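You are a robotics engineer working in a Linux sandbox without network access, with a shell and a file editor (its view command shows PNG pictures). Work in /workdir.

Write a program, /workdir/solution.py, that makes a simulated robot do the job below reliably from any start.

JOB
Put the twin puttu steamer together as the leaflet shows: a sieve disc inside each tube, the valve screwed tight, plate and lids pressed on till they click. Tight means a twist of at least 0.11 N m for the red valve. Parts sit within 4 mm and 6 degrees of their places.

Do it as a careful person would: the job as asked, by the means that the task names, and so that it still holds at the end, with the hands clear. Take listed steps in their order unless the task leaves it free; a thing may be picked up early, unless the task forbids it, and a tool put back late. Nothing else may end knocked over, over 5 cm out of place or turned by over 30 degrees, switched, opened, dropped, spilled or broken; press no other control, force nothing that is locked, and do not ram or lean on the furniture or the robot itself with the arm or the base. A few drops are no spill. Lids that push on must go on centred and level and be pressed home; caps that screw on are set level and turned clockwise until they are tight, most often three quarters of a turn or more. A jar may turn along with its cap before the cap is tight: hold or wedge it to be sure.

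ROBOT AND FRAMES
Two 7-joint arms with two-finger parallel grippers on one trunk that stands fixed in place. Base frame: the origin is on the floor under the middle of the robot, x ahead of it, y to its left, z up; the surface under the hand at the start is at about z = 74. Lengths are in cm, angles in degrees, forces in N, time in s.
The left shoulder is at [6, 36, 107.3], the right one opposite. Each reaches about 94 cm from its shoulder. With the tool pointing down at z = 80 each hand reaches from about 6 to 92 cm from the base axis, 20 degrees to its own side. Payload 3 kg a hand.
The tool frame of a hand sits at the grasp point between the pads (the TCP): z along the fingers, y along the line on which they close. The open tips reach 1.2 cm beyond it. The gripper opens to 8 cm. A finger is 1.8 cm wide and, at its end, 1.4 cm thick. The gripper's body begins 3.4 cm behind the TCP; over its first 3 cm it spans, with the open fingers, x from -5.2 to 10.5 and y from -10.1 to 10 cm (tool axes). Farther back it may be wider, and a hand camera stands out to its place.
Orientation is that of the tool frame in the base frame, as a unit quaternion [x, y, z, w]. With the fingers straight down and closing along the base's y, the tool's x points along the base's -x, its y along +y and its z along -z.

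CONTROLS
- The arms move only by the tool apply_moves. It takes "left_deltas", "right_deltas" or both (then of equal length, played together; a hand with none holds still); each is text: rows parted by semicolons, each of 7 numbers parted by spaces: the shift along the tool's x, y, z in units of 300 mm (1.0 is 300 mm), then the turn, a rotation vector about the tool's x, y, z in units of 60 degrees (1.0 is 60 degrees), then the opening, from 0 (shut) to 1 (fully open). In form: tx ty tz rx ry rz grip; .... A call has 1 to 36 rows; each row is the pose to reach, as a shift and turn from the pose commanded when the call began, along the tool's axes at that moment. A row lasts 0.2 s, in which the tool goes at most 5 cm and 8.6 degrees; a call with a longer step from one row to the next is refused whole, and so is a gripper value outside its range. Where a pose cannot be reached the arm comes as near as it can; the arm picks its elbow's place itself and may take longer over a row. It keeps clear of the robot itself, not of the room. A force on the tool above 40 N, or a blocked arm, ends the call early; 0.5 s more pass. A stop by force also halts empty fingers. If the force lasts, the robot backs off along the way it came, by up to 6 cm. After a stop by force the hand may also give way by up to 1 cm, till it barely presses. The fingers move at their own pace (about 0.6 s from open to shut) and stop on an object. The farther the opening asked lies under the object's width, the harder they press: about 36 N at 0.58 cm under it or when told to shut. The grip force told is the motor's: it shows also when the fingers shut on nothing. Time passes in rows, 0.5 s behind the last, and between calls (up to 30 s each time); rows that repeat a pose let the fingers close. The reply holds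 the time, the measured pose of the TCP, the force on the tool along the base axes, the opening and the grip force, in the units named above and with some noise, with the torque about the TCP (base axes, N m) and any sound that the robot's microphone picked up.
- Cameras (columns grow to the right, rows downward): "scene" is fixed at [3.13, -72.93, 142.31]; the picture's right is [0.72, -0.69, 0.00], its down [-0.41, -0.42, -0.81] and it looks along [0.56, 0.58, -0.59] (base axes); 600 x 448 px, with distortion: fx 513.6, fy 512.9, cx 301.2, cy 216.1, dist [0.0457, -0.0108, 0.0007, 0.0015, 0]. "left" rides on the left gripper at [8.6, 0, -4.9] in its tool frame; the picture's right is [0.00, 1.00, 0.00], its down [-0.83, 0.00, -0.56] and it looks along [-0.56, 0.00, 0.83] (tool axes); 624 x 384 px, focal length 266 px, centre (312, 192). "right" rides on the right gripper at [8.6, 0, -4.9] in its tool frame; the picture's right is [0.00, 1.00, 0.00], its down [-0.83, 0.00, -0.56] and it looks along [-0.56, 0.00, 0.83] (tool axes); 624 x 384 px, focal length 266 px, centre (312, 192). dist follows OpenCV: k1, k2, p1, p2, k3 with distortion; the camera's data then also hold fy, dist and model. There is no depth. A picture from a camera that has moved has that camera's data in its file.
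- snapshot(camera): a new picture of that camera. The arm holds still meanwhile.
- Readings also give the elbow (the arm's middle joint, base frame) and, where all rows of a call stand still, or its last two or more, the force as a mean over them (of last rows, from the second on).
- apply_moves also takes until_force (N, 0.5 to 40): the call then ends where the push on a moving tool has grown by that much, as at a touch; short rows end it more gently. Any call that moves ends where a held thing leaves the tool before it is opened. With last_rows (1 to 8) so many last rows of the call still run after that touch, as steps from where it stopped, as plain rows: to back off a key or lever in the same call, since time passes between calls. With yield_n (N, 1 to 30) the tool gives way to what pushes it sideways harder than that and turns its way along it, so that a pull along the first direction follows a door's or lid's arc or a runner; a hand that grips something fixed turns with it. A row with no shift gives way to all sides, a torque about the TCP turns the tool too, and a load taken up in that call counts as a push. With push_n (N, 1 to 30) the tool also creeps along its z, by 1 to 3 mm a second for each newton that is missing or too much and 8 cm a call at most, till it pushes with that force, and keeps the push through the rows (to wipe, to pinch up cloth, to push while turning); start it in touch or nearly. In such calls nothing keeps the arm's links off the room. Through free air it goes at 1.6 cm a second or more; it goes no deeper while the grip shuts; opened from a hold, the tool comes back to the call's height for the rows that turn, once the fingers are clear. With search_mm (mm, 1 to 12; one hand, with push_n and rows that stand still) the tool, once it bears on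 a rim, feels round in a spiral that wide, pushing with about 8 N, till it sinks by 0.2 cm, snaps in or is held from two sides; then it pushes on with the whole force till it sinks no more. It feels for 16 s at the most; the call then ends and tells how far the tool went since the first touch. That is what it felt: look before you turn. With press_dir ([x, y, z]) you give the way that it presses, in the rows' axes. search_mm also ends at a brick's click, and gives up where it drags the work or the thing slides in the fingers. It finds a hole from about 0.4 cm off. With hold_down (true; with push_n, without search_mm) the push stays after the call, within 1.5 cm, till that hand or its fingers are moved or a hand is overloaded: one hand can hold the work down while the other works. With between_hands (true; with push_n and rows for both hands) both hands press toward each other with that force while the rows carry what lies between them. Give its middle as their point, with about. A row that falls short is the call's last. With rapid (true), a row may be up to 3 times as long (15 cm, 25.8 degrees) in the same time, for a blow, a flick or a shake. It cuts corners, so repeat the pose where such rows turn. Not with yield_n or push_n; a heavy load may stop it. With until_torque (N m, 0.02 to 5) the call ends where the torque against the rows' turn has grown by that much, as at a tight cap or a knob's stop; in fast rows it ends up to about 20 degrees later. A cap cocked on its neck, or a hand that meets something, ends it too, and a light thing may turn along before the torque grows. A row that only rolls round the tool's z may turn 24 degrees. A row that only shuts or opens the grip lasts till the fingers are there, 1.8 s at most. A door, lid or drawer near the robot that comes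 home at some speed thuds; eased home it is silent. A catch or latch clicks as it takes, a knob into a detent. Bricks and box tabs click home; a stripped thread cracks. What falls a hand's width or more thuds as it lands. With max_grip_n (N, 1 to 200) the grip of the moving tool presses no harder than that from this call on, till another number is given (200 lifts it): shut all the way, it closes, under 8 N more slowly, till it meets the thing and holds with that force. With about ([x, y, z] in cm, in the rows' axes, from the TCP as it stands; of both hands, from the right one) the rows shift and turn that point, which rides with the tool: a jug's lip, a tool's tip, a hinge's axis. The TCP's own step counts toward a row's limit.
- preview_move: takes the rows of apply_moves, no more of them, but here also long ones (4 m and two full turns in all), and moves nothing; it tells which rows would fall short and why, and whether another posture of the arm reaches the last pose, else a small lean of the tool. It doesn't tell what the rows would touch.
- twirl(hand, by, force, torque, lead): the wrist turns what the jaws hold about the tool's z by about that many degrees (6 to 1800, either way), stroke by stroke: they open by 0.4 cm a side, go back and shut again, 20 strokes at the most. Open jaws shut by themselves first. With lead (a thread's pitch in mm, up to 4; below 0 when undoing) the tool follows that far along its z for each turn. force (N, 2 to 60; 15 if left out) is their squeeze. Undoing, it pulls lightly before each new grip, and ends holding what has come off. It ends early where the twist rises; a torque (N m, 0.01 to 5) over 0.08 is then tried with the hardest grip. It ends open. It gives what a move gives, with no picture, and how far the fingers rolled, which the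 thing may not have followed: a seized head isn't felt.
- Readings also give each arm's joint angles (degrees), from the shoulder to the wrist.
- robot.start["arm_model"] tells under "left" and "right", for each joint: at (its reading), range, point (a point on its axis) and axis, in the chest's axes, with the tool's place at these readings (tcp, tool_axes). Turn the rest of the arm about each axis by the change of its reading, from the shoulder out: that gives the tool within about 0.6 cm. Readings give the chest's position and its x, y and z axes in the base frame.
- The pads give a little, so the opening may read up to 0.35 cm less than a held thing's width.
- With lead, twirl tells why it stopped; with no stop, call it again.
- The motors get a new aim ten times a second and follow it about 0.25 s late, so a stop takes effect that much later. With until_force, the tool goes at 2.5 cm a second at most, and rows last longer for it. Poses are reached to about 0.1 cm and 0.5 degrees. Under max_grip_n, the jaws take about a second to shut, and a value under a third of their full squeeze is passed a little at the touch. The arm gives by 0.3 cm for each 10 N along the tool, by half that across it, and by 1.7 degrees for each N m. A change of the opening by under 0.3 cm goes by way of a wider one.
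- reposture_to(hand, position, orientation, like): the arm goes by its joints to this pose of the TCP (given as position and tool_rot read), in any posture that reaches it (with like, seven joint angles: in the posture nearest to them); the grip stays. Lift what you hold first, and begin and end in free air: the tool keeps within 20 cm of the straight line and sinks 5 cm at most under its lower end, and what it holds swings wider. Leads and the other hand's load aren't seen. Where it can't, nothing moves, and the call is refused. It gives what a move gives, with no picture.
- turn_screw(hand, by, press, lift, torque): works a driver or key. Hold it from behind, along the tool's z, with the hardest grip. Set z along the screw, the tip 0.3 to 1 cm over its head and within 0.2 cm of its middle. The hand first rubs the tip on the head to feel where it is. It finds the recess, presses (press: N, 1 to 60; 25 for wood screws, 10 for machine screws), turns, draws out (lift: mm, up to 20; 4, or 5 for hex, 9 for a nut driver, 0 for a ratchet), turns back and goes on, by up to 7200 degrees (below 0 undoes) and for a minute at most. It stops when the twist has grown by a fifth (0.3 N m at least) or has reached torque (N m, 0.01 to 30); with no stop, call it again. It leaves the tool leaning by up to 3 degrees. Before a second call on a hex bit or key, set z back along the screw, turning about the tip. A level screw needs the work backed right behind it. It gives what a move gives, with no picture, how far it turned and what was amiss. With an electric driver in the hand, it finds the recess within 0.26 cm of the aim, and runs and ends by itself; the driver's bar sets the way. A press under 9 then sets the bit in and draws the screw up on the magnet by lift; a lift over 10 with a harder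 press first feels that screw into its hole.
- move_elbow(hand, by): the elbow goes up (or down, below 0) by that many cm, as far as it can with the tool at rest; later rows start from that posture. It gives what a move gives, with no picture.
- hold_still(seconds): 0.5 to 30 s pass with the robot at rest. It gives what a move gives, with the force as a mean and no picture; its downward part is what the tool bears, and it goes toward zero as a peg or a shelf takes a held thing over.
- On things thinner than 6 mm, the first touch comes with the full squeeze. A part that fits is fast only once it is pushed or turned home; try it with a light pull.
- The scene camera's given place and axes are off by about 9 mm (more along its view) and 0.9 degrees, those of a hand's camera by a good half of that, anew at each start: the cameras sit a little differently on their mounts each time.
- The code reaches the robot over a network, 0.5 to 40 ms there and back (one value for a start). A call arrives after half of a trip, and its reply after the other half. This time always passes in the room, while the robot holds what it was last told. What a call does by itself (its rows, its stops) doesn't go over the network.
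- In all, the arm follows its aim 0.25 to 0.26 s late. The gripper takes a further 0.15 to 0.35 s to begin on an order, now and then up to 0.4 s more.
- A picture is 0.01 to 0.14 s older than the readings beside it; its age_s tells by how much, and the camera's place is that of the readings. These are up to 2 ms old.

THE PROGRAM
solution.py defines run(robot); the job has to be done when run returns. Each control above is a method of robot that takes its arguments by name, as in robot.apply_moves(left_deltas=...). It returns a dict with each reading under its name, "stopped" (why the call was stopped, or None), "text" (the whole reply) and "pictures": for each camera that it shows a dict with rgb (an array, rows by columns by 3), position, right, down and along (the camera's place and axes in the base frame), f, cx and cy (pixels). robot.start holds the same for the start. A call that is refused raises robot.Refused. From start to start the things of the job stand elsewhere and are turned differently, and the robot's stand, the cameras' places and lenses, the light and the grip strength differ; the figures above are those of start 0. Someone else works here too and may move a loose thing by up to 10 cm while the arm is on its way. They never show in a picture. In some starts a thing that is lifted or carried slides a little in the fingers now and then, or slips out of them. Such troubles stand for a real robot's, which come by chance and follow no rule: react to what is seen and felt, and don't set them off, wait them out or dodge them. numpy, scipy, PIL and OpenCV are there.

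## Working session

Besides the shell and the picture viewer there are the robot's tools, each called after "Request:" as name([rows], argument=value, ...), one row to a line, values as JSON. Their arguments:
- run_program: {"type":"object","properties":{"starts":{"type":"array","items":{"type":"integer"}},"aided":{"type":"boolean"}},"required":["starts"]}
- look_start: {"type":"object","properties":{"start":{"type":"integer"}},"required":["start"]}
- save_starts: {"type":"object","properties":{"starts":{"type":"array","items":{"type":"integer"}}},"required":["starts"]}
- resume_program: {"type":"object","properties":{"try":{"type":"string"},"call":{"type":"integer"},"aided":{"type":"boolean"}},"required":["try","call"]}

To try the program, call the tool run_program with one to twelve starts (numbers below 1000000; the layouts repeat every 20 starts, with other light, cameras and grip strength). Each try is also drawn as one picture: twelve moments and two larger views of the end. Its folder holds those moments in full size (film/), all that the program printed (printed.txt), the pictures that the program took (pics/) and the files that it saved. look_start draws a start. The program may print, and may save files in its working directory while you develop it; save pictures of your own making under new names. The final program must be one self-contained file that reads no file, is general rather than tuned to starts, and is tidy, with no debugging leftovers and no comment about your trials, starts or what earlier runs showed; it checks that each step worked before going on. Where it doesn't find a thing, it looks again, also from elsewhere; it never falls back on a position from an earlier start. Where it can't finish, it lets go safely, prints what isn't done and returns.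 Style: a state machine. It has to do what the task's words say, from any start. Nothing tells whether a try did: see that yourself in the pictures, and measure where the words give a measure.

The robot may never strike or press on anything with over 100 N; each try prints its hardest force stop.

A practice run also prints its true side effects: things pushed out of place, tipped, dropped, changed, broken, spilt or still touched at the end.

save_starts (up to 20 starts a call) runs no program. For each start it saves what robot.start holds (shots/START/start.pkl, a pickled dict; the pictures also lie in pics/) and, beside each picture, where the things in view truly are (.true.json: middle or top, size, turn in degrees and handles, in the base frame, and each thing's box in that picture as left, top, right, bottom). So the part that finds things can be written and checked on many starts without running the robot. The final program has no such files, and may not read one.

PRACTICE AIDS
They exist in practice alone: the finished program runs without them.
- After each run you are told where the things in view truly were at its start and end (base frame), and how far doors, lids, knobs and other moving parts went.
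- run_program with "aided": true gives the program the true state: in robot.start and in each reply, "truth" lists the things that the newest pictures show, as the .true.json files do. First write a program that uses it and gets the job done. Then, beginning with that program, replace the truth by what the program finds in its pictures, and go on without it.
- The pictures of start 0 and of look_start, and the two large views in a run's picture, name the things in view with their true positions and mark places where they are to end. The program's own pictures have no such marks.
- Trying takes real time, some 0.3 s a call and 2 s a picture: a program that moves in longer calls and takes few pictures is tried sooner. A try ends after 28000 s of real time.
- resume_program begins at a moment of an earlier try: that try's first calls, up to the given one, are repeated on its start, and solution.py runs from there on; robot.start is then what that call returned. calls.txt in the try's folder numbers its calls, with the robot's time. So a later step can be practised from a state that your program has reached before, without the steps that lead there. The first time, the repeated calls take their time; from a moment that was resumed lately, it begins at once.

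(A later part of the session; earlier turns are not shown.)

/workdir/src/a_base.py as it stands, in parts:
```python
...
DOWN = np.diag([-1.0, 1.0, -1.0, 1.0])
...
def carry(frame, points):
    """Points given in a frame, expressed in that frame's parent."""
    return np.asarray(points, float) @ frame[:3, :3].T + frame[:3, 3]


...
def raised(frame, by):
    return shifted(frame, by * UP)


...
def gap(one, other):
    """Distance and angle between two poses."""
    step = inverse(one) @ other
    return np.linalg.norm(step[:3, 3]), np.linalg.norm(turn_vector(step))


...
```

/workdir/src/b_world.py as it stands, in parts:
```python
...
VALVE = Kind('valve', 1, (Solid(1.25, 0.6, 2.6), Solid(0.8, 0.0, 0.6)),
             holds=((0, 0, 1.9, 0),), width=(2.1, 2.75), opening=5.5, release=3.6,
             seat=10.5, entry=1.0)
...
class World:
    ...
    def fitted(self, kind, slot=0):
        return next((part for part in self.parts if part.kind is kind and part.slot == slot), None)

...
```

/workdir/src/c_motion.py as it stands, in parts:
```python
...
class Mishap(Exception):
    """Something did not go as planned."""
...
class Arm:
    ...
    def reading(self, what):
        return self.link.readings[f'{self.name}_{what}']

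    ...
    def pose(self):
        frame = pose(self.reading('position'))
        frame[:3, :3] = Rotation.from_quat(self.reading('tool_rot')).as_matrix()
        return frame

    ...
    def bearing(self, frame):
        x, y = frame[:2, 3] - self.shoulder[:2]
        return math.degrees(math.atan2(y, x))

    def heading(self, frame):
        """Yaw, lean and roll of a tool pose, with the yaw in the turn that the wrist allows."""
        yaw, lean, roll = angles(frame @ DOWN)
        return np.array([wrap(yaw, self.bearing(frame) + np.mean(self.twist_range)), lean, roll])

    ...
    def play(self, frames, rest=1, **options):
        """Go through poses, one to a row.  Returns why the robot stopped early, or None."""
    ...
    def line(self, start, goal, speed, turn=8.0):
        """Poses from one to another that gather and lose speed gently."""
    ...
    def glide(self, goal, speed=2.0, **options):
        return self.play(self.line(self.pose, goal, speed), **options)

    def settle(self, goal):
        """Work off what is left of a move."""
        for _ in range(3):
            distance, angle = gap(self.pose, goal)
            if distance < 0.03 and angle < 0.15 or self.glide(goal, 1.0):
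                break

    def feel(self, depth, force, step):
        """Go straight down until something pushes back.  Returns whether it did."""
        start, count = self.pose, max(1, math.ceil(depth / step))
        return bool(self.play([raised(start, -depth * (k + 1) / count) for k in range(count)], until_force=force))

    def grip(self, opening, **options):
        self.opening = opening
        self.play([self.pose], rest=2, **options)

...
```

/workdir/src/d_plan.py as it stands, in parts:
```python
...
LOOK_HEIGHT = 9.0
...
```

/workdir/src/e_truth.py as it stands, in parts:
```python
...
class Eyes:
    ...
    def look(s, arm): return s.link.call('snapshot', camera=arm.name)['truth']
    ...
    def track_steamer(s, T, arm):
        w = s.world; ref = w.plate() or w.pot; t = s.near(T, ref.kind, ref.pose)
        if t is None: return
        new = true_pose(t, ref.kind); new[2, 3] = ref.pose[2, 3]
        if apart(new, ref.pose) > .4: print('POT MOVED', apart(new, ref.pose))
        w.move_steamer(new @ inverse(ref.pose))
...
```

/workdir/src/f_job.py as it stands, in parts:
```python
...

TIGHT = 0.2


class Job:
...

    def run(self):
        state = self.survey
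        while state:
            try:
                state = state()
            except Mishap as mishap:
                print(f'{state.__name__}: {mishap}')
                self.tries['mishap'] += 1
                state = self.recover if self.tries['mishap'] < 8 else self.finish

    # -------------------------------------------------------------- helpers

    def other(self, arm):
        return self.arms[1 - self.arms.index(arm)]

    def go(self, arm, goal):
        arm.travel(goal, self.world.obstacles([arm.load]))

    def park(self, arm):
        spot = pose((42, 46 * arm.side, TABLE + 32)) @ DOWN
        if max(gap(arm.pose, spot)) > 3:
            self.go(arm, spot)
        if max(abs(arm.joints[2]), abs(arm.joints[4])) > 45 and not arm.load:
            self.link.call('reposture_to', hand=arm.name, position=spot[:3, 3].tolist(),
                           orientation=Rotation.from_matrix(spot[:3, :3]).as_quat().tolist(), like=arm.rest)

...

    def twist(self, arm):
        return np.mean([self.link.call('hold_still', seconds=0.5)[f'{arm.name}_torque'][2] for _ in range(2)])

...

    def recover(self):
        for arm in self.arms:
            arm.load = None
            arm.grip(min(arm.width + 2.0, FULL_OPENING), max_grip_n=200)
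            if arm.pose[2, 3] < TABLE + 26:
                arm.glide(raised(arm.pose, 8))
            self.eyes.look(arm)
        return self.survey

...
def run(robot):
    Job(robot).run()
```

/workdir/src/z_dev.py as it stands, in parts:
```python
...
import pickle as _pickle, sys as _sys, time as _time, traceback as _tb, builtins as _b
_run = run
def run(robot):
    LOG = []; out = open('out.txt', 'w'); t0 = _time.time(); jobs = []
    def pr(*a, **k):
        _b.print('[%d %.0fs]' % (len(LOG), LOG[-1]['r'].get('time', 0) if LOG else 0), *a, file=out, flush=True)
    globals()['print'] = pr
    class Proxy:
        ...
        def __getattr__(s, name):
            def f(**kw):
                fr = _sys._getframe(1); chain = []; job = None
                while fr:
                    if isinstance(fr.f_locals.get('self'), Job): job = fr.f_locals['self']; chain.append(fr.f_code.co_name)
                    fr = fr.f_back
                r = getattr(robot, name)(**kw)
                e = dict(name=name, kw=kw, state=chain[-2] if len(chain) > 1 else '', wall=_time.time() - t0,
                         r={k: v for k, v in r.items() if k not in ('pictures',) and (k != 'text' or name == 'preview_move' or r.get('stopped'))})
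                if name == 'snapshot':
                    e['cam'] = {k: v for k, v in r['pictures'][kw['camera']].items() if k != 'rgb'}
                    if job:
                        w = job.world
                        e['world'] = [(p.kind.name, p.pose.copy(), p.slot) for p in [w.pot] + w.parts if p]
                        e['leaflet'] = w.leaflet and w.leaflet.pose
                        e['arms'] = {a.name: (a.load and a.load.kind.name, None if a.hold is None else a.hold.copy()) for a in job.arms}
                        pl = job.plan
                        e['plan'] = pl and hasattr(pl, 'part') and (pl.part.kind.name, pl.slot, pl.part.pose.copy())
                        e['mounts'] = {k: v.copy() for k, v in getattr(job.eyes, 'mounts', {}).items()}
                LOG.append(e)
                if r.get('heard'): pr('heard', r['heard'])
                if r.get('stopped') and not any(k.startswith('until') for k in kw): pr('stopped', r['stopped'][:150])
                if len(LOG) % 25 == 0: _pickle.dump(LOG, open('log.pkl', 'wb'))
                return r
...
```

View /workdir/view/m.png

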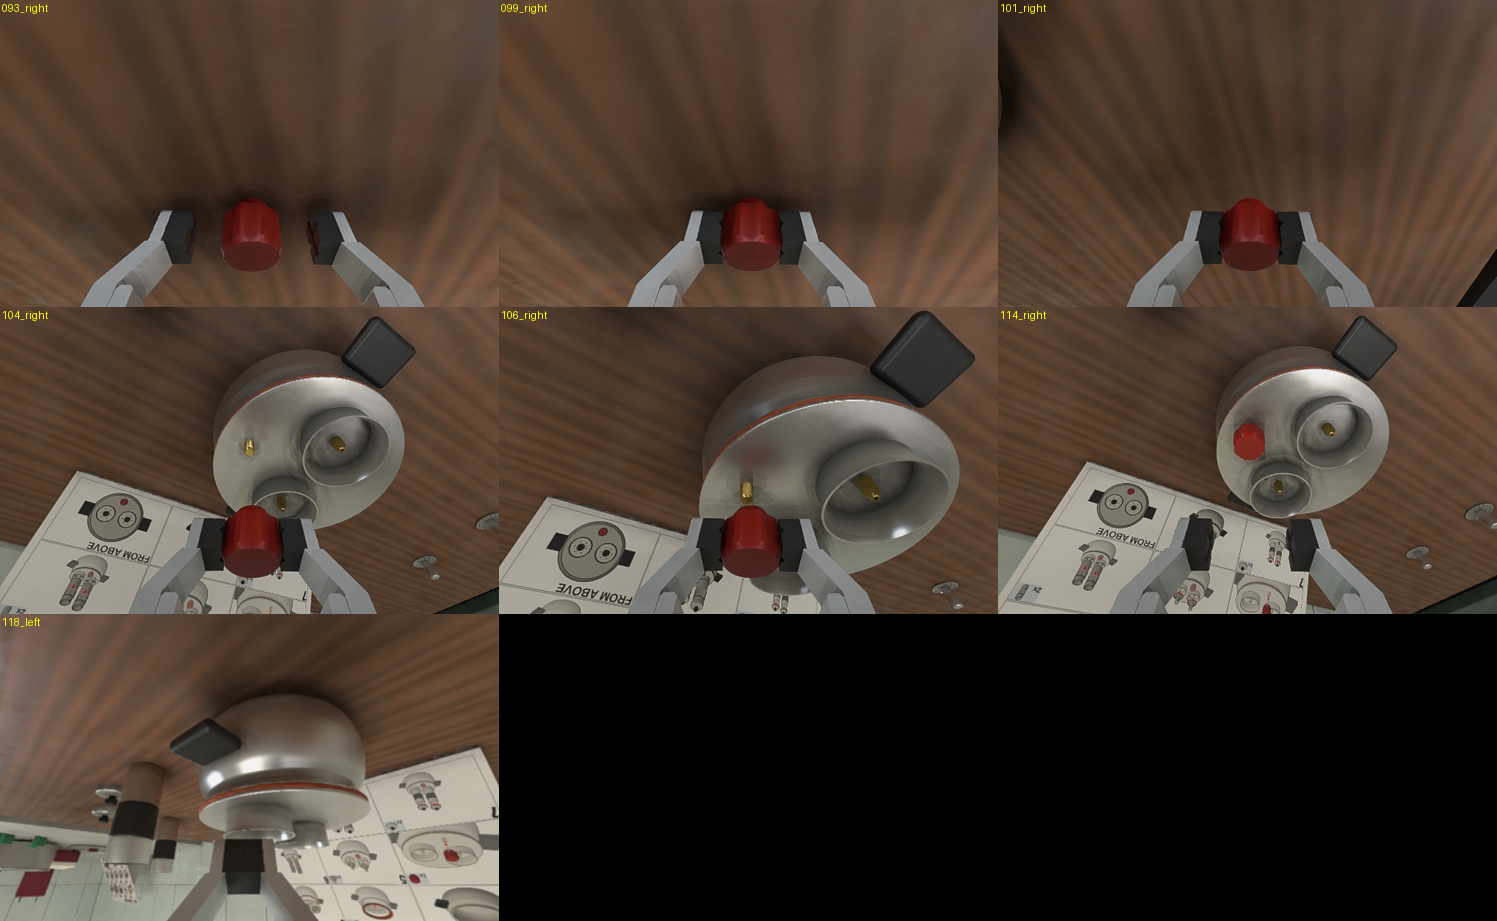

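```bash
cd /workdir; python3 - <<'E'
import pickle,numpy as np
L=pickle.load(open('/workdir/runs/015_start0/log.pkl','rb'))
for i in list(range(374,384))+list(range(644,700)):
    e=L[i]; r=e['r']
    if 'left_deltas' in e['kw'] or e['name']=='reposture_to': print(i,e['name'][:5],e['state'],r.get('left_position'),np.round(r.get('left_joint angles',[])).astype(int).tolist(),np.round(r['left_elbow']).tolist(),r['right_position'],r.get('stopped'))
print([e['r']['stopped'] for e in L if e['r'].get('stopped')][:4]); print(L[96]['r'].keys(), L[96]['cam'])
E
sed -n 1,3p runs/015_start0/calls.txt; rm -rf runs/015_start0/film
```

```text
375 apply tighten [47.18, 1.89, 88.97] [31, 14, 17, 143, 50, -7, -49] [18.0, 26.0, 136.0] [41.84, -46.02, 105.91] None
376 apply tighten [42.09, 45.99, 105.82] [15, -34, -29, 150, -18, 62, -1] [-4.0, 43.0, 137.0] [41.85, -46.03, 105.91] None
377 apply recover [42.09, 45.99, 105.82] [15, -34, -29, 150, -18, 62, -1] [-4.0, 43.0, 137.0] [41.86, -46.04, 105.9] None
381 apply survey [50.26, 40.04, 112.48] [23, -8, -26, 116, -4, 91, -2] [10.0, 38.0, 140.0] [41.85, -46.06, 105.9] None
646 apply tighten [35.54, -14.96, 89.25] [63, 19, -1, 125, -39, 30, 92] [14.0, 20.0, 135.0] [41.96, -45.82, 106.2] None
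647 apply tighten [42.11, 46.24, 105.84] [34, -42, -45, 148, -31, 68, 10] [-5.0, 50.0, 135.0] [41.97, -45.85, 106.19] None
648 repos tighten [41.97, 46.01, 106.02] [-29, -31, 13, 150, 8, 60, -22] [-1.0, 30.0, 138.0] [41.98, -45.86, 106.18] None
649 apply recover [41.97, 46.02, 106.01] [-29, -31, 13, 150, 7, 60, -22] [-2.0, 30.0, 139.0] [41.97, -45.85, 106.19] None
653 apply survey [50.54, 39.82, 112.5] [-27, -7, 22, 116, 1, 91, -6] [11.0, 35.0, 140.0] [41.97, -45.86, 106.19] None
657 apply survey [72.19, 38.25, 112.37] [-12, 42, 21, 47, -13, 112, 3] [33.0, 39.0, 126.0] [50.32, -40.17, 112.32] None
661 apply survey [60.36, 18.08, 112.27] [-10, 18, 31, 88, -2, 95, 22] [23.0, 35.0, 136.0] [72.36, -38.14, 112.46] None
666 apply wedge_pot [34.56, -15.35, 89.33] [26, 27, 42, 118, -54, 51, 118] [21.0, 22.0, 133.0] [42.02, -45.87, 105.76] None
668 apply wedge_pot [34.05, -15.65, 83.07] [51, 29, 14, 118, -48, 40, 118] [18.0, 17.0, 131.0] [42.03, -45.85, 105.76] None
669 apply wedge_pot [34.3, -15.35, 82.94] [50, 29, 14, 118, -48, 40, 118] [18.0, 18.0, 131.0] [42.03, -45.85, 105.76] None
670 apply wedge_pot [34.27, -15.4, 83.16] [50, 29, 14, 118, -48, 40, 118] [19.0, 18.0, 131.0] [42.04, -45.84, 105.76] None
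671 apply wedge_pot [34.26, -15.38, 83.14] [51, 29, 14, 119, -49, 39, 119] [19.0, 18.0, 131.0] [42.03, -45.84, 105.77] None
672 apply wedge_pot [34.34, -15.2, 80.13] [57, 32, 7, 118, -48, 35, 119] [18.0, 16.0, 130.0] [42.04, -45.84, 105.76] None
673 apply wedge_pot [34.33, -15.34, 80.03] [57, 32, 7, 117, -47, 36, 119] [18.0, 16.0, 129.0] [42.04, -45.84, 105.76] None
674 apply wedge_pot [34.26, -15.43, 80.22] [57, 32, 7, 118, -47, 35, 119] [18.0, 16.0, 130.0] [42.04, -45.85, 105.76] None
675 apply wedge_pot [34.19, -15.49, 80.03] [57, 32, 7, 117, -47, 36, 119] [18.0, 16.0, 129.0] [42.04, -45.84, 105.76] None
684 apply recover [34.21, -15.49, 80.04] [57, 32, 7, 117, -47, 36, 119] [18.0, 16.0, 129.0] [48.91, -12.05, 85.38] None
685 apply recover [34.22, -15.58, 87.95] [55, 23, 10, 120, -40, 42, 112] [16.0, 19.0, 133.0] [48.91, -12.06, 85.38] None
690 apply survey [34.22, -15.37, 96.15] [118, 22, -54, 121, -7, 43, 87] [5.0, 18.0, 135.0] [48.94, -11.99, 93.35] None
691 apply recover [34.23, -15.38, 96.16] [118, 22, -54, 121, -7, 43, 87] [5.0, 18.0, 135.0] [48.94, -12.0, 93.35] None
692 apply recover [34.21, -15.38, 96.26] [118, 21, -54, 121, -7, 43, 87] [4.0, 19.0, 135.0] [48.94, -12.0, 93.35] None
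697 apply survey [34.38, -15.29, 99.26] [119, 18, -56, 120, -10, 47, 88] [5.0, 20.0, 136.0] [48.92, -11.97, 101.41] None
698 apply recover [34.39, -15.3, 99.26] [119, 18, -56, 120, -10, 47, 88] [5.0, 20.0, 136.0] [48.92, -11.97, 101.41] None
699 apply recover [34.39, -15.3, 99.25] [119, 18, -56, 120, -10, 47, 88] [5.0, 20.0, 136.0] [48.92, -11.97, 101.41] None
["stopped in row 24 (left hand): the force on the tool changed by as much as was asked; the commanded pose now lies on the row's line, as far along as the tool got", "stopped in row 23 (left hand): the force on the tool changed by as much as was asked; the commanded pose now lies on the row's line, as far along as the tool got", "stopped in row 16 (right hand): the force on the tool changed by as much as was asked; the commanded pose now lies on the row's line, as far along as the tool got", 'stopped in row 13 (right hand): the torque grew by the amount asked; the commanded pose is now the measured one']
dict_keys(['stopped', 'taken', 'truth']) {'position': array([39.79,  8.57, 89.4 ]), 'right': array([0.6933, 0.7206, 0.0014]), 'down': array([ 0.3369, -0.3258,  0.8834]), 'along': array([ 0.6371, -0.612 , -0.4686]), 'f': 266.2, 'cx': 312.0, 'cy': 192.0, 'age_s': 0.03}
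1 2.0 s apply_moves
2 2.0 s snapshot
3 4.9 s apply_moves
```

```bash
cd /workdir; python3 - <<'E'
p='src/f_job.py'; s=open(p).read()
a=s.index('    def twist'); b=s.index('    def recover')
s=s[:a]+'''    def screw(self, arm, by, step, torque):
        """Turn the held valve clockwise, following its thread.  Returns whether the twist rose by this torque."""
        here = arm.pose
        turns = [here @ pose((0, 0, angle * PITCH / 360), angle) for angle in np.arange(step, by + 0.1, step)]
        return 'torque' in (arm.play(turns, until_torque=torque) or '')

    def tighten(self):
        arm, holder, valve = self.plan.turner, self.plan.holder, self.world.fitted(VALVE)

        def start():
            return pose(carry(valve.pose, VALVE.holds[0][:3]), arm.bearing(valve.pose) + arm.twist_range[1] - 25) @ DOWN
        arm.opening = VALVE.release
        self.go(arm, raised(start(), 6))
        self.eyes.track_steamer(self.eyes.look(arm), arm)
        arm.glide(raised(start(), 2.5))
        arm.settle(raised(start(), 2.5))
        if arm.feel(2.5, 3.0, 0.3):
            raise Mishap('the fingers met something on their way round the valve')
        self.eyes.track_steamer(self.eyes.look(arm), arm)
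        for stroke in range(7):
            arm.settle(start())
            arm.grip(0)
            first = arm.heading(arm.pose)[0]
            if self.screw(arm, 240, 10, 0.1):
                turned = first - arm.heading(arm.pose)[0]
                print('  rose at %.0f' % turned, arm.reading('torque'), arm.width)
                self.tight = self.screw(arm, min(70, 280 - turned), 2, TIGHT)
            turned = first - arm.heading(arm.pose)[0]
            print('  stroke', stroke, 'turned %.0f z %.2f w %.2f' % (turned, arm.pose[2, 3], arm.width), self.tight, arm.reading('torque'), holder.reading('contact_force'))
            valve.pose = raised(valve.pose, -turned * PITCH / 360)
            arm.grip(VALVE.release)
            if self.tight:
                break
            arm.play(arm.line(arm.pose, arm.pose @ pose(yaw=-turned), 1.0, 22.0))
        arm.glide(raised(arm.pose, LOOK_HEIGHT))
        self.eyes.track_steamer(self.eyes.look(arm), arm)
        self.park(arm)
        holder.glide(raised(holder.pose, LOOK_HEIGHT))
        self.park(holder)
        if not self.tight:
            print('NOT TIGHT'); raise SystemExit
        return self.choose

'''+s[b:]
s=s.replace("TIGHT = 0.2\n","TIGHT = 0.2\nPITCH = 0.1\n")
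a=s.index('    def run(self)'); b=s.index('    # -------------------------------------------------------------- helpers')
s=s[:a]+'''    def run(self):
        state = self.survey
        for _ in range(150):
            try:
                state = state()
            except Mishap as mishap:
                print(f'{state.__name__}: {mishap}')
                self.tries['mishap'] += 1
                state = self.recover if self.tries['mishap'] < 6 else None
            if not state:
                break

'''+s[b:]
open(p,'w').write(s)
p='src/c_motion.py'; s=open(p).read()
s=s.replace("for _ in range(3):\n            distance, angle = gap(self.pose, goal)\n            if distance < 0.03 and angle < 0.15","for _ in range(2):\n            distance, angle = gap(self.pose, goal)\n            if distance < 0.06 and angle < 0.25")
open(p,'w').write(s)
p='src/z_dev.py'; s=open(p).read()
s=s.replace("                r = getattr(robot, name)(**kw)\n","                if _time.time() - t0 > WALL or len(LOG) > 900: pr('WATCHDOG'); raise SystemExit\n                r = getattr(robot, name)(**kw)\n").replace("_run = run\n","_run = run; WALL = 1500\n")
s=s.replace("LOG[-1]['r'].get('time', 0) if LOG else 0","max([e['r'].get('time', 0) for e in LOG[-4:]] + [0])")
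open(p,'w').write(s)
E
./mk.sh src/a_base.py src/b_world.py src/c_motion.py src/d_plan.py src/e_truth.py src/f_job.py src/z_dev.py; python3 -c "import ast;ast.parse(open('solution.py').read())"
```

```text
(no output)
```

Request:
run_program(starts=[20,21,22,23,25,27,29,33,37,39], aided=true)

```text
start 20: the program ran to its end; ended at 460 s after 282 calls; force stops 0; side effects: none; picture: runs/016_start20/film.png
truly, at the start (base frame, cm): puttu pot middle [57.9, -3.6, 78.7], turned 176.0 degrees; orange gasket middle [69.8, -27.9, 74.8], turned -90.0 degrees; sieve disc middle [71.7, 38.9, 75.8], turned -94.0 degrees; puttu tube middle [50.4, -22.9, 80.7], turned -106.0 degrees; sieve disc middle [57.6, 38.2, 75.8], turned 147.0 degrees; puttu tube middle [67.6, -48.1, 80.7], turned -107.0 degrees; socket plate middle [61.4, 20.7, 75.8], turned -63.0 degrees; red valve middle [39.7, 10.1, 75.3], turned 168.0 degrees; tube lid middle [49.6, -35.8, 75.5], turned 179.0 degrees; tube lid middle [52.7, -51.5, 75.5], turned 128.0 degrees; leaflet middle [87.0, -6.3, 87.3], turned -90.0 degrees
truly, at the end (base frame, cm): puttu pot middle [58.0, -3.5, 78.7], turned 175.0 degrees; orange gasket middle [58.0, -3.6, 83.0], turned -93.0 degrees; puttu tube middle [61.8, -3.8, 90.9], turned -96.0 degrees; puttu tube middle [54.2, -3.2, 90.9], turned -97.0 degrees; socket plate middle [58.0, -3.5, 84.4], turned -5.0 degrees; red valve middle [57.5, -9.3, 85.5], turned 165.0 degrees; tube lid middle [61.8, -3.8, 98.3], turned -156.0 degrees; tube lid middle [54.2, -3.2, 98.3], turned -177.0 degrees

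start 21: the program ran to its end; ended at 165 s after 121 calls; force stops 0; side effects: none; picture: runs/016_start21/film.png
truly, at the start (base frame, cm): puttu pot middle [65.8, -4.5, 78.7], turned -175.0 degrees; orange gasket middle [58.3, -33.8, 74.7], turned 0.0 degrees; sieve disc middle [30.0, 14.0, 75.8], turned 142.0 degrees; puttu tube middle [55.2, -48.2, 80.7], turned 12.0 degrees; sieve disc middle [55.7, 24.5, 75.8], turned -150.0 degrees; puttu tube middle [43.1, -56.3, 80.7], turned 91.0 degrees; socket plate middle [38.6, -4.6, 75.8], turned 90.0 degrees; red valve middle [69.6, 8.9, 75.3], turned 6.0 degrees; tube lid middle [34.3, -26.4, 75.5], turned -142.0 degrees; tube lid middle [63.5, -54.4, 75.5], turned 79.0 degrees
truly, at the end (base frame, cm): puttu pot middle [65.8, -4.6, 78.7], turned -173.0 degrees; orange gasket middle [65.7, -4.6, 83.0], turned 24.0 degrees; sieve disc middle [30.0, 14.0, 75.8], turned 142.0 degrees; puttu tube middle [55.2, -48.2, 80.7], turned 12.0 degrees; sieve disc middle [55.7, 24.5, 75.8], turned -150.0 degrees; puttu tube middle [43.1, -56.3, 80.7], turned 91.0 degrees; socket plate middle [65.8, -4.6, 84.4], turned 7.0 degrees; red valve middle [66.2, -9.6, 86.1], turned 22.0 degrees; tube lid middle [34.3, -26.4, 75.5], turned -142.0 degrees; tube lid middle [63.5, -54.4, 75.5], turned 79.0 degrees; leaflet middle [91.5, -11.3, 87.3], turned -90.0 degrees

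start 22: the program ran to its end; ended at 473 s after 288 calls; force stops 0; side effects: none; picture: runs/016_start22/film.png
truly, at the start (base frame, cm): puttu pot middle [43.1, -10.2, 78.7], turned 36.0 degrees; orange gasket middle [73.8, -25.2, 74.8], turned -90.0 degrees; sieve disc middle [76.5, -11.2, 75.8], turned 127.0 degrees; puttu tube middle [63.5, 3.7, 80.7], turned -98.0 degrees; sieve disc middle [62.1, 38.0, 75.8], turned -80.0 degrees; puttu tube middle [68.1, -46.0, 80.7], turned 38.0 degrees; socket plate middle [64.6, 20.4, 75.8], turned 88.0 degrees; red valve middle [82.2, 31.7, 75.3], turned 55.0 degrees; tube lid middle [42.4, -38.9, 75.5], turned -56.0 degrees; tube lid middle [53.2, -32.6, 75.5], turned -6.0 degrees; leaflet middle [91.2, -3.7, 87.3], turned -90.0 degrees
truly, at the end (base frame, cm): puttu pot middle [43.3, -10.1, 78.7], turned 34.0 degrees; orange gasket middle [43.4, -10.1, 83.0], turned -55.0 degrees; puttu tube middle [40.1, -12.3, 90.9], turned -124.0 degrees; puttu tube middle [46.4, -8.0, 90.9], turned 90.0 degrees; socket plate middle [43.3, -10.1, 84.4], turned 34.0 degrees; red valve middle [46.6, -15.0, 85.5], turned 4.0 degrees; tube lid middle [46.4, -8.0, 98.3], turned -21.0 degrees; tube lid middle [40.1, -12.3, 98.3], turned 28.0 degrees

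start 23: the program ran to its end; ended at 16 s after 12 calls; force stops 0; side effects: none; picture: runs/016_start23/film.png
truly, at the start (base frame, cm): puttu pot middle [69.5, 12.5, 78.7], turned 79.0 degrees; orange gasket middle [79.1, -14.1, 74.8], turned -89.0 degrees; sieve disc middle [51.2, 20.7, 75.8], turned 106.0 degrees; puttu tube middle [64.4, -17.4, 80.7], turned -47.0 degrees; sieve disc middle [83.5, 43.8, 75.8], turned -113.0 degrees; puttu tube middle [76.5, -28.0, 80.7], turned -107.0 degrees; socket plate middle [53.3, 38.6, 75.8], turned -170.0 degrees; red valve middle [68.4, 33.0, 75.3], turned -109.0 degrees; tube lid middle [51.2, -23.9, 75.5], turned -74.0 degrees; tube lid middle [52.0, -33.8, 75.5], turned 138.0 degrees
truly, at the end (base frame, cm): puttu pot middle [69.5, 12.5, 78.7], turned 79.0 degrees; orange gasket middle [79.1, -14.1, 74.8], turned -89.0 degrees; sieve disc middle [51.2, 20.7, 75.8], turned 106.0 degrees; puttu tube middle [64.4, -17.4, 80.7], turned -47.0 degrees; sieve disc middle [83.5, 43.8, 75.8], turned -113.0 degrees; puttu tube middle [76.5, -28.0, 80.7], turned -107.0 degrees; socket plate middle [53.3, 38.6, 75.8], turned -170.0 degrees; red valve middle [68.4, 33.0, 75.3], turned -109.0 degrees; tube lid middle [51.2, -23.9, 75.5], turned -74.0 degrees; tube lid middle [52.0, -33.8, 75.5], turned 138.0 degrees

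start 25: the program ran to its end; ended at 16 s after 12 calls; force stops 0; side effects: none; picture: runs/016_start25/film.png
truly, at the start (base frame, cm): puttu pot middle [61.8, -13.2, 78.7], turned 87.0 degrees; orange gasket middle [82.7, -26.2, 74.8], turned -89.0 degrees; sieve disc middle [77.0, -10.0, 75.8], turned 13.0 degrees; puttu tube middle [51.7, -46.2, 80.7], turned -33.0 degrees; sieve disc middle [82.9, 13.5, 75.8], turned 163.0 degrees; puttu tube middle [86.1, -46.3, 80.7], turned -93.0 degrees; socket plate middle [49.4, 10.9, 75.8], turned -87.0 degrees; red valve middle [76.6, 21.7, 75.3], turned 38.0 degrees; tube lid middle [42.3, -27.2, 75.5], turned 1.0 degrees; tube lid middle [68.8, -31.1, 75.5], turned -4.0 degrees
truly, at the end (base frame, cm): puttu pot middle [61.8, -13.2, 78.7], turned 87.0 degrees; orange gasket middle [82.7, -26.2, 74.8], turned -89.0 degrees; sieve disc middle [77.0, -10.0, 75.8], turned 13.0 degrees; puttu tube middle [51.7, -46.2, 80.7], turned -33.0 degrees; sieve disc middle [82.9, 13.5, 75.8], turned 163.0 degrees; puttu tube middle [86.1, -46.3, 80.7], turned -93.0 degrees; socket plate middle [49.4, 10.9, 75.8], turned -87.0 degrees; red valve middle [76.6, 21.7, 75.3], turned 38.0 degrees; tube lid middle [42.3, -27.2, 75.5], turned 1.0 degrees; tube lid middle [68.8, -31.1, 75.5], turned -4.0 degrees

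start 27: the program ran to its end; ended at 15 s after 12 calls; force stops 0; side effects: none; picture: runs/016_start27/film.png
truly, at the start (base frame, cm): puttu pot middle [53.6, 2.6, 78.7], turned -17.0 degrees; orange gasket middle [73.6, -21.4, 74.8], turned -87.0 degrees; sieve disc middle [72.4, 1.9, 75.8], turned -138.0 degrees; puttu tube middle [71.7, -35.1, 80.7], turned -72.0 degrees; sieve disc middle [71.1, 30.0, 75.8], turned -27.0 degrees; puttu tube middle [57.8, -31.3, 80.7], turned 107.0 degrees; socket plate middle [85.8, 37.1, 75.8], turned -16.0 degrees; red valve middle [47.5, 18.5, 75.3], turned -105.0 degrees; tube lid middle [47.1, -37.7, 75.5], turned 113.0 degrees; tube lid middle [50.8, -16.6, 75.5], turned 11.0 degrees
truly, at the end (base frame, cm): puttu pot middle [53.6, 2.6, 78.7], turned -17.0 degrees; orange gasket middle [73.6, -21.4, 74.8], turned -87.0 degrees; sieve disc middle [72.4, 1.9, 75.8], turned -138.0 degrees; puttu tube middle [71.7, -35.1, 80.7], turned -72.0 degrees; sieve disc middle [71.1, 30.0, 75.8], turned -27.0 degrees; puttu tube middle [57.8, -31.3, 80.7], turned 107.0 degrees; socket plate middle [85.8, 37.1, 75.8], turned -16.0 degrees; red valve middle [47.5, 18.5, 75.3], turned -105.0 degrees; tube lid middle [47.1, -37.7, 75.5], turned 113.0 degrees; tube lid middle [50.8, -16.6, 75.5], turned 11.0 degrees

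start 29: the program ran to its end; ended at 628 s after 386 calls; force stops 0; side effects: none; picture: runs/016_start29/film.png
truly, at the start (base frame, cm): puttu pot middle [60.6, -3.9, 78.7], turned 178.0 degrees; orange gasket middle [73.0, -34.7, 74.8], turned -83.0 degrees; sieve disc middle [73.5, 38.8, 75.8], turned 158.0 degrees; puttu tube middle [40.2, -4.2, 80.7], turned 129.0 degrees; sieve disc middle [82.0, 17.5, 75.8], turned 6.0 degrees; puttu tube middle [46.5, -21.0, 80.7], turned -134.0 degrees; socket plate middle [50.4, 18.2, 75.8], turned -109.0 degrees; red valve middle [50.7, 35.8, 75.3], turned 98.0 degrees; tube lid middle [51.0, -48.2, 75.5], turned -171.0 degrees; tube lid middle [35.2, -26.2, 75.5], turned 103.0 degrees; leaflet middle [87.6, -11.2, 87.3], turned -83.0 degrees
truly, at the end (base frame, cm): puttu pot middle [60.7, -3.7, 78.7], turned 179.0 degrees; orange gasket middle [60.6, -3.6, 83.0], turned -53.0 degrees; puttu tube middle [56.9, -3.6, 91.0], turned 138.0 degrees; puttu tube middle [64.5, -3.8, 91.0], turned -119.0 degrees; socket plate middle [60.7, -3.7, 84.5], turned -1.0 degrees; red valve middle [60.6, -9.5, 85.6], turned 55.0 degrees; tube lid middle [64.5, -3.8, 98.4], turned -127.0 degrees; tube lid middle [56.9, -3.6, 98.4], turned 132.0 degrees

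start 33: the program ran to its end; ended at 454 s after 263 calls; force stops 0; side effects: pt valve is still touched; picture: runs/016_start33/film.png
truly, at the start (base frame, cm): puttu pot middle [64.8, -1.8, 78.7], turned -94.0 degrees; orange gasket middle [66.8, -33.0, 74.7], turned 75.0 degrees; sieve disc middle [49.8, 18.9, 75.8], turned -176.0 degrees; puttu tube middle [43.4, -2.2, 80.7], turned -89.0 degrees; sieve disc middle [67.8, 17.9, 75.8], turned 111.0 degrees; puttu tube middle [63.2, -57.4, 80.7], turned -150.0 degrees; socket plate middle [53.9, 34.7, 75.8], turned -47.0 degrees; red valve middle [43.5, 4.6, 75.3], turned 51.0 degrees; tube lid middle [41.2, -42.2, 75.5], turned 64.0 degrees; tube lid middle [42.8, -24.5, 75.5], turned -114.0 degrees; leaflet middle [88.4, 0.1, 87.3], turned -92.0 degrees
truly, at the end (base frame, cm): puttu pot middle [64.1, -0.8, 78.7], turned -80.0 degrees; orange gasket middle [64.1, -0.8, 83.0], turned 116.0 degrees; sieve disc middle [49.8, 18.9, 75.8], turned -176.0 degrees; puttu tube middle [43.4, -2.2, 80.7], turned -89.0 degrees; puttu tube middle [63.2, -57.4, 80.7], turned -150.0 degrees; socket plate middle [64.1, -0.8, 84.4], turned -80.0 degrees; red valve middle [60.6, -1.8, 85.3], turned 76.0 degrees; tube lid middle [42.8, -24.5, 75.5], turned -114.0 degrees; leaflet middle [88.4, 0.1, 87.3], turned -92.0 degrees

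start 37: the program ran to its end; ended at 15 s after 12 calls; force stops 0; side effects: none; picture: runs/016_start37/film.png
truly, at the start (base frame, cm): puttu pot middle [45.3, -5.8, 78.7], turned 79.0 degrees; orange gasket middle [75.0, -23.5, 74.8], turned -86.0 degrees; sieve disc middle [63.1, -9.6, 75.8], turned -72.0 degrees; puttu tube middle [50.2, -27.7, 80.7], turned -146.0 degrees; sieve disc middle [70.6, 16.7, 75.8], turned 81.0 degrees; puttu tube middle [72.8, 0.7, 80.7], turned -62.0 degrees; socket plate middle [39.2, 19.8, 75.8], turned 84.0 degrees; red valve middle [71.7, 30.8, 75.3], turned -73.0 degrees; tube lid middle [54.0, -43.8, 75.5], turned -104.0 degrees; tube lid middle [68.7, -39.2, 75.5], turned 178.0 degrees
truly, at the end (base frame, cm): puttu pot middle [45.3, -5.8, 78.7], turned 79.0 degrees; orange gasket middle [75.0, -23.5, 74.8], turned -86.0 degrees; sieve disc middle [63.1, -9.6, 75.8], turned -72.0 degrees; puttu tube middle [50.2, -27.7, 80.7], turned -146.0 degrees; sieve disc middle [70.6, 16.7, 75.8], turned 81.0 degrees; puttu tube middle [72.8, 0.7, 80.7], turned -62.0 degrees; socket plate middle [39.2, 19.8, 75.8], turned 84.0 degrees; red valve middle [71.7, 30.8, 75.3], turned -73.0 degrees; tube lid middle [54.0, -43.8, 75.5], turned -104.0 degrees; tube lid middle [68.7, -39.2, 75.5], turned 178.0 degrees

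start 39: the program ran to its end; ended at 478 s after 281 calls; force stops 0; side effects: none; picture: runs/016_start39/film.png
truly, at the start (base frame, cm): puttu pot middle [53.5, 9.4, 78.7], turned -135.0 degrees; orange gasket middle [86.8, -23.7, 74.7], turned 161.0 degrees; sieve disc middle [62.8, 55.7, 75.8], turned -88.0 degrees; puttu tube middle [53.2, -32.1, 80.7], turned -14.0 degrees; sieve disc middle [77.2, 25.3, 75.8], turned 90.0 degrees; puttu tube middle [75.6, 0.5, 80.7], turned 73.0 degrees; socket plate middle [56.4, 35.4, 75.8], turned -86.0 degrees; red valve middle [68.7, 34.3, 75.3], turned 51.0 degrees; tube lid middle [69.2, -26.0, 75.5], turned 176.0 degrees; tube lid middle [52.0, -16.9, 75.5], turned -3.0 degrees; leaflet middle [95.4, 10.1, 87.3], turned -89.0 degrees
truly, at the end (base frame, cm): puttu pot middle [53.6, 9.4, 78.7], turned -137.0 degrees; orange gasket middle [53.7, 9.4, 83.0], turned 127.0 degrees; puttu tube middle [50.8, 6.8, 90.9], turned 32.0 degrees; puttu tube middle [56.4, 12.0, 90.9], turned -4.0 degrees; socket plate middle [53.6, 9.4, 84.4], turned 43.0 degrees; red valve middle [57.6, 5.1, 85.5], turned 20.0 degrees; tube lid middle [56.4, 12.0, 98.3], turned -155.0 degrees; tube lid middle [50.8, 6.8, 98.3], turned 10.0 degrees
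```

```bash
cd /workdir; tail -n2 runs/016_start23/out.txt | cut -c1-150; for s in 21 33 29; do echo == $s; grep -v "seated\|SLID.*tilt [01]$" runs/016_start$s/out.txt | cut -c1-170 | head -48; done; for s in 20 22 39; do echo == $s; grep "rose\|True \[\|MOVED\|END\|: \|SLID.*tilt [2-9]" runs/016_start$s/out.txt | cut -c1-170; done; cat runs/016_start20/printed.txt | tail -5
```

```text
[12 16s] END wall 20
== 21
[30 43s] seat gasket touched False short 1.05 []
[52 75s] seat plate touched True short 0.17 []
[53 80s] heard snap
[53 80s]   press 22.0 ['snap'] short 0.04
[75 113s] seat valve touched True short 0.84 []
[93 141s] tighten: the fingers met something on their way round the valve
[100 149s] survey: the left hand did not arrive (out of reach)
[106 155s] survey: the left hand did not arrive (out of reach)
[111 158s] survey: the left hand did not arrive (out of reach)
[116 162s] survey: the left hand did not arrive (out of reach)
[121 165s] survey: the left hand did not arrive (out of reach)
[121 165s] END wall 218
== 33
[26 35s] SLID gasket [0.04 0.02 0.21] tilt 2
[30 41s] SLID gasket [-0.04 -0.08  0.04] tilt 2
[32 45s] seat gasket touched False short 0.81 []
[55 82s] seat plate touched True short 0.18 []
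[56 87s] heard snap
[56 87s]   press 22.0 ['snap'] short 0.06
[75 113s] seat valve touched True short 0.76 []
[93 142s] tighten: the fingers met something on their way round the valve
[127 204s] tighten: the fingers met something on their way round the valve
[162 266s] tighten: the fingers met something on their way round the valve
[194 328s] tighten: the fingers met something on their way round the valve
[229 392s] tighten: the fingers met something on their way round the valve
[263 454s] tighten: the fingers met something on their way round the valve
[263 454s] END wall 513
== 29
[25 35s] bring: the gasket left the fingers
[26 36s] stopped stopped in row 1 (right hand): the held thing left the tool; the commanded pose is now the measured one
[61 85s] seat gasket touched False short 0.89 []
[72 106s] MOVED plate 8.814193099768124
[72 106s] grasp: the plate is not between the fingers
[110 165s] seat plate touched True short 0.44 []
[111 171s]   press 22.0 [] short 0.06
[113 176s] heard snap
[134 202s] seat valve touched True short 0.95 []
[151 232s] stopped stopped in row 9 (right hand): the held thing left the tool; the commanded pose is now the measured one
[151 232s] set_down: the tube left the fingers
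[204 318s]   stroke 0 turned 240 z 86.39 w 2.40 False [-0.02, -0.03, -0.02] [0.6, 0.0, 0.0]
[212 333s]   stroke 1 turned 240 z 86.24 w 2.52 False [0.03, 0.04, 0.0] [-0.3, -0.1, -0.8]
[219 348s]   stroke 2 turned 240 z 86.20 w 2.53 False [-0.02, 0.04, 0.0] [-0.7, 0.0, 0.2]
[227 363s]   stroke 3 turned 240 z 86.08 w 2.39 False [0.0, 0.03, -0.01] [-0.6, 0.1, -0.2]
[234 375s]   rose at 109 [0.03, -0.16, -0.05] 2.48
[235 380s]   stroke 4 turned 132 z 86.17 w 2.40 True [0.0, -0.01, -0.05] [-0.5, -0.8, 0.0]
[261 425s] seat sieve touched True short 0.95 []
[282 457s] seat sieve touched True short 0.14 []
[307 499s] seat tube touched True short 0.10 []
[330 538s] seat tube touched True short 0.18 []
[353 574s] heard snap
[353 574s] seat lid touched True short 0.12 ['snap']
[377 612s] heard snap
[377 612s] seat lid touched True short 0.22 ['snap']
[386 628s] END wall 865
== 20
[133 210s]   rose at 107 [-0.03, -0.01, 0.01] 2.36
[134 213s]   stroke 4 turned 115 z 86.11 w 2.36 True [0.02, 0.01, -0.06] [0.9, 0.2, 0.3]
[282 460s] END wall 639
== 22
[132 215s]   rose at 114 [0.04, 0.0, -0.03] 2.55
[133 219s]   stroke 4 turned 125 z 86.06 w 2.55 True [0.0, -0.01, -0.05] [-0.6, -1.2, -0.4]
[288 473s] END wall 671
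== 39
[130 218s]   rose at 115 [0.01, 0.01, 0.01] 2.52
[131 222s]   stroke 4 turned 126 z 86.01 w 2.52 True [0.08, -0.03, -0.04] [-0.4, 0.2, 0.1]
[281 478s] END wall 696
```

```bash
cd /workdir; cat > dev/trace.py <<'E'
import pickle,sys,glob,numpy as np
# trace.py run from to names...
L=pickle.load(open(glob.glob(f'/workdir/runs/{sys.argv[1]}/log.pkl')[0],'rb'))
for i in range(int(sys.argv[2]),min(len(L),int(sys.argv[3]))):
    e=L[i]; r=e['r']; kw=e['kw']
    a='left' if 'left_deltas' in kw or kw.get('camera')=='left' or kw.get('hand')=='left' else 'right'
    T=[(t['centre'],int(t['yaw']),t['tilt']) for n in sys.argv[4:] for t in r.get('truth',[]) if n in t['name']]
    if e['name']=='snapshot': print(i+1,'SNAP',a[0],e['state'],T); continue
    print(i+1,a[0],e['state'],'n%d'%len(kw.get(a+'_deltas','').split(';')),r.get('time'),r.get(a+'_position'),r.get(a+'_gripper_width'),r.get(a+'_contact_force'),(r.get('stopped') or '')[11:50],r.get('heard') or '',T)
E
python3 dev/trace.py 016_start29 21 29 gasket; python3 dev/trace.py 016_start29 65 73 plate;  python3 dev/trace.py 016_start29 144 154 'puttu tube'; python3 dev/trace.py 016_start21 69 79 valve plate; grep -c SLID runs/016_start29/out.txt; grep SLID runs/016_start29/out.txt
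```

```text
22 r grasp n2 31.4 [73.07, -42.34, 75.57] 3.63 [0.4, 0.6, 0.6]   [([73.0, -34.7, 74.8], -83, 0)]
23 r grasp n3 32.9 [73.08, -42.34, 75.58] 1.12 [0.5, 0.0, 0.3]   [([72.9, -34.8, 74.8], -82, 0)]
24 SNAP r grasp [([72.9, -34.8, 74.8], -82, 0)]
25 r bring n8 35.0 [73.03, -42.29, 80.54] 0.01 [-0.9, -0.2, -0.6]   [([73.0, -35.2, 74.7], -81, 0)]
26 l recover n3 35.7 [41.98, 46.02, 106.1] 8.02 [0.5, 0.8, 0.0] row 1 (right hand): the held thing left  [([73.0, -35.2, 74.7], -81, 0)]
27 SNAP l recover [([73.0, -35.2, 74.7], -81, 0)]
28 r recover n3 37.4 [73.03, -42.29, 80.52] 1.99 [-0.7, 0.0, -0.4]   [([73.0, -35.2, 74.7], -81, 0)]
29 r recover n7 39.4 [73.08, -42.24, 88.6] 1.99 [0.5, -0.2, -0.7]   [([73.0, -35.2, 74.7], -81, 0)]
66 l approach n24 100.8 [51.69, 21.86, 85.89] 8.02 [-0.1, 0.0, -0.4]   [([50.4, 18.2, 75.8], -109, 0)]
67 SNAP l approach [([50.4, 18.2, 75.8], -109, 0)]
68 l grasp n6 102.6 [51.71, 21.77, 80.58] 8.02 [0.3, -0.5, -0.5]   [([58.4, 14.5, 75.8], -111, 0)]
69 l grasp n2 103.5 [51.63, 21.86, 80.47] 8.02 [0.7, -0.1, 0.8]   [([58.4, 14.5, 75.8], -111, 0)]
70 l grasp n2 104.4 [51.74, 21.82, 80.59] 8.02 [-0.2, -0.2, 0.5]   [([58.4, 14.5, 75.8], -111, 0)]
71 l grasp n8 106.5 [51.72, 21.78, 77.02] 8.02 [-0.4, 0.1, -0.2]   [([58.4, 14.5, 75.8], -111, 0)]
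72 SNAP l grasp [([58.4, 14.5, 75.8], -111, 0)]
73 l recover n3 107.7 [51.72, 21.77, 77.04] 8.02 [-0.3, -0.6, 0.5]   [([58.4, 14.5, 75.8], -111, 0)]
145 r grasp n2 224.9 [40.12, -4.22, 85.81] 7.98 [-0.7, -0.9, 0.5]   [([40.2, -4.2, 80.7], 129, 0), ([46.5, -21.0, 80.7], -134, 0)]
146 r grasp n2 225.8 [40.17, -4.13, 85.81] 7.98 [0.5, 0.9, 0.5]   [([40.2, -4.2, 80.7], 129, 0), ([46.5, -21.0, 80.7], -134, 0)]
147 r grasp n3 227.9 [40.19, -4.12, 85.85] 5.15 [-0.5, -0.6, 2.8]   [([40.1, -4.2, 80.8], 129, 0), ([46.5, -21.0, 80.7], -134, 0)]
148 SNAP r grasp [([40.1, -4.2, 80.8], 129, 0), ([46.5, -21.0, 80.7], -134, 0)]
149 r bring n8 230.0 [40.15, -4.19, 90.83] 5.15 [-0.7, -0.3, -0.7]   [([40.1, -4.3, 85.7], 129, 0), ([46.5, -21.0, 80.7], -134, 0)]
150 SNAP r bring [([40.1, -4.3, 85.7], 129, 0), ([46.5, -21.0, 80.7], -134, 0)]
151 r set_down n11 232.2 [40.29, 11.88, 90.72] 0.0 [-0.1, 0.0, -0.6] row 9 (right hand): the held thing left  [([40.6, 0.1, 80.7], 130, 0), ([46.5, -21.0, 80.7], -134, 0)]
152 l recover n3 233.7 [42.2, 46.14, 105.89] 5.63 [-0.2, -0.7, 0.5]   [([40.6, 0.1, 80.7], 130, 0), ([46.5, -21.0, 80.7], -134, 0)]
153 SNAP l recover [([40.6, 0.1, 80.7], 130, 0), ([46.5, -21.0, 80.7], -134, 0)]
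154 r recover n3 235.3 [40.28, 11.84, 90.75] 1.99 [0.6, -0.1, 0.5]   [([40.6, 0.1, 80.7], 130, 0), ([46.5, -21.0, 80.7], -134, 0)]
70 l bring n15 107.5 [66.5, -10.25, 93.74] 2.54 [1.1, -0.6, -0.4]   [([66.4, -10.2, 93.0], 40, 0), ([65.9, -4.5, 84.4], 5, 0)]
71 SNAP l bring [([66.4, -10.2, 93.0], 40, 0), ([65.9, -4.5, 84.4], 5, 0)]
72 l seat n6 109.2 [66.53, -10.16, 88.13] 2.54 [-1.0, -0.2, 0.9]   [([66.4, -10.1, 87.4], 40, 0), ([65.9, -4.5, 84.4], 5, 0)]
73 SNAP l seat [([66.4, -10.1, 87.4], 40, 0), ([65.9, -4.5, 84.4], 5, 0)]
74 l seat n2 110.2 [66.44, -10.23, 88.34] 2.54 [0.7, -0.4, -0.6]   [([66.3, -10.1, 87.6], 40, 0), ([65.9, -4.5, 84.4], 5, 0)]
75 l seat n24 113.2 [66.42, -10.04, 87.37] 2.54 [-0.3, 0.9, -0.3] row 12 (left hand): the force on the to  [([66.3, -9.9, 86.6], 40, 0), ([65.9, -4.5, 84.4], 5, 0)]
76 l release n3 114.7 [66.42, -10.04, 87.38] 3.63 [-0.7, 0.1, 0.0]   [([66.2, -9.5, 86.1], 21, 36), ([65.9, -4.5, 84.4], 5, 0)]
77 l release n9 117.0 [66.42, -10.08, 96.48] 3.63 [0.5, -0.5, -0.2]   [([66.2, -9.5, 86.1], 21, 36), ([65.9, -4.5, 84.4], 5, 0)]
78 SNAP l release [([66.2, -9.5, 86.1], 21, 36), ([65.9, -4.5, 84.4], 5, 0)]
79 l wedge_pot n11 120.1 [54.47, -0.99, 88.93] 0.01 [0.5, -0.1, 0.1]   [([66.2, -9.5, 86.1], 21, 36), ([65.9, -4.5, 84.4], 5, 0)]
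1
[56 76s] SLID gasket [0.02 0.03 0.15] tilt 1
```

```bash
cd /workdir; cat > dev/widths.py <<'E'
import pickle,sys,glob,numpy as np
for f in sorted(glob.glob(f'/workdir/runs/{sys.argv[1]}*/log.pkl')):
    L=pickle.load(open(f,'rb')); o=[]
    for i,e in enumerate(L):
        if e['name']=='snapshot' and e['state']=='grasp':
            a=e['kw']['camera']
            if e['arms'][a][0]:
                r=L[i-1]['r']; ws=[x['r'].get(a+'_gripper_width') for x in L[i+1:i+6] if x['name']=='apply_moves']
                o.append('%s %.2f/%.0f>%.2f'%(e['arms'][a][0][:2],r[a+'_gripper_width'],r[a+'_gripper_force'],ws[-1] if ws else -1))
    if o: print(f.split('/')[-2],' | '.join(o))
E
python3 dev/widths.py 016; python3 - <<'E'
from PIL import Image, ImageDraw
import glob,pickle
o=Image.new('RGB',(600*3,440*2)); k=0
for run,idx in (('016_start29',(23,55,147)),('016_start29',(149,297,320))):
    L=pickle.load(open(f'/workdir/runs/{run}/log.pkl','rb')); fs=sorted(f for f in glob.glob(f'/workdir/runs/{run}/pics/*.png') if '/000_' not in f)
    sn=[i for i,e in enumerate(L) if e['name']=='snapshot']
    for i in idx:
        j=min(sn,key=lambda s:abs(s-i)); im=Image.open(fs[sn.index(j)]).convert('RGB').crop((162,164,462,384)).resize((600,440),Image.BICUBIC); ImageDraw.Draw(im).text((2,2),f'{j+1} {L[j]["state"]}',fill=(255,255,0)); o.paste(im,(600*(k%3),440*(k//3))); k+=1
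o.save('/workdir/view/m.png')
E
```

```text
016_start20 ga 1.15/23>1.14 | pl 6.05/22>6.05 | va 2.50/22>2.50 | si 1.46/22>1.46 | si 1.51/22>1.51 | tu 5.13/22>5.13 | tu 5.17/22>5.17 | li 2.01/22>2.01 | li 2.02/22>2.02
016_start21 ga 1.21/30>1.20 | pl 6.07/30>6.07 | va 2.54/30>2.54
016_start22 ga 1.21/41>1.21 | pl 6.06/41>6.06 | va 2.49/41>2.49 | si 1.48/41>1.48 | si 1.41/41>1.41 | tu 5.44/41>5.44 | tu 5.39/41>5.38 | li 1.98/41>1.98 | li 1.96/41>1.96
016_start29 ga 1.12/28>1.99 | ga 1.07/27>1.06 | pl 6.05/27>6.05 | va 2.54/27>2.54 | tu 5.15/27>0.00 | tu 5.39/27>5.39 | si 1.43/27>1.43 | si 1.44/27>1.44 | tu 5.09/27>5.09 | tu 5.16/27>5.16 | li 1.96/27>1.96 | li 1.98/26>1.98
016_start33 ga 1.19/42>1.19 | pl 6.04/42>6.04 | va 2.50/42>2.50
016_start39 ga 1.16/34>1.16 | pl 6.05/34>6.05 | va 2.53/34>2.53 | si 1.46/34>1.45 | si 1.44/34>1.44 | tu 5.10/34>5.10 | tu 5.09/34>5.09 | li 1.94/34>1.94 | li 1.97/34>1.97
```

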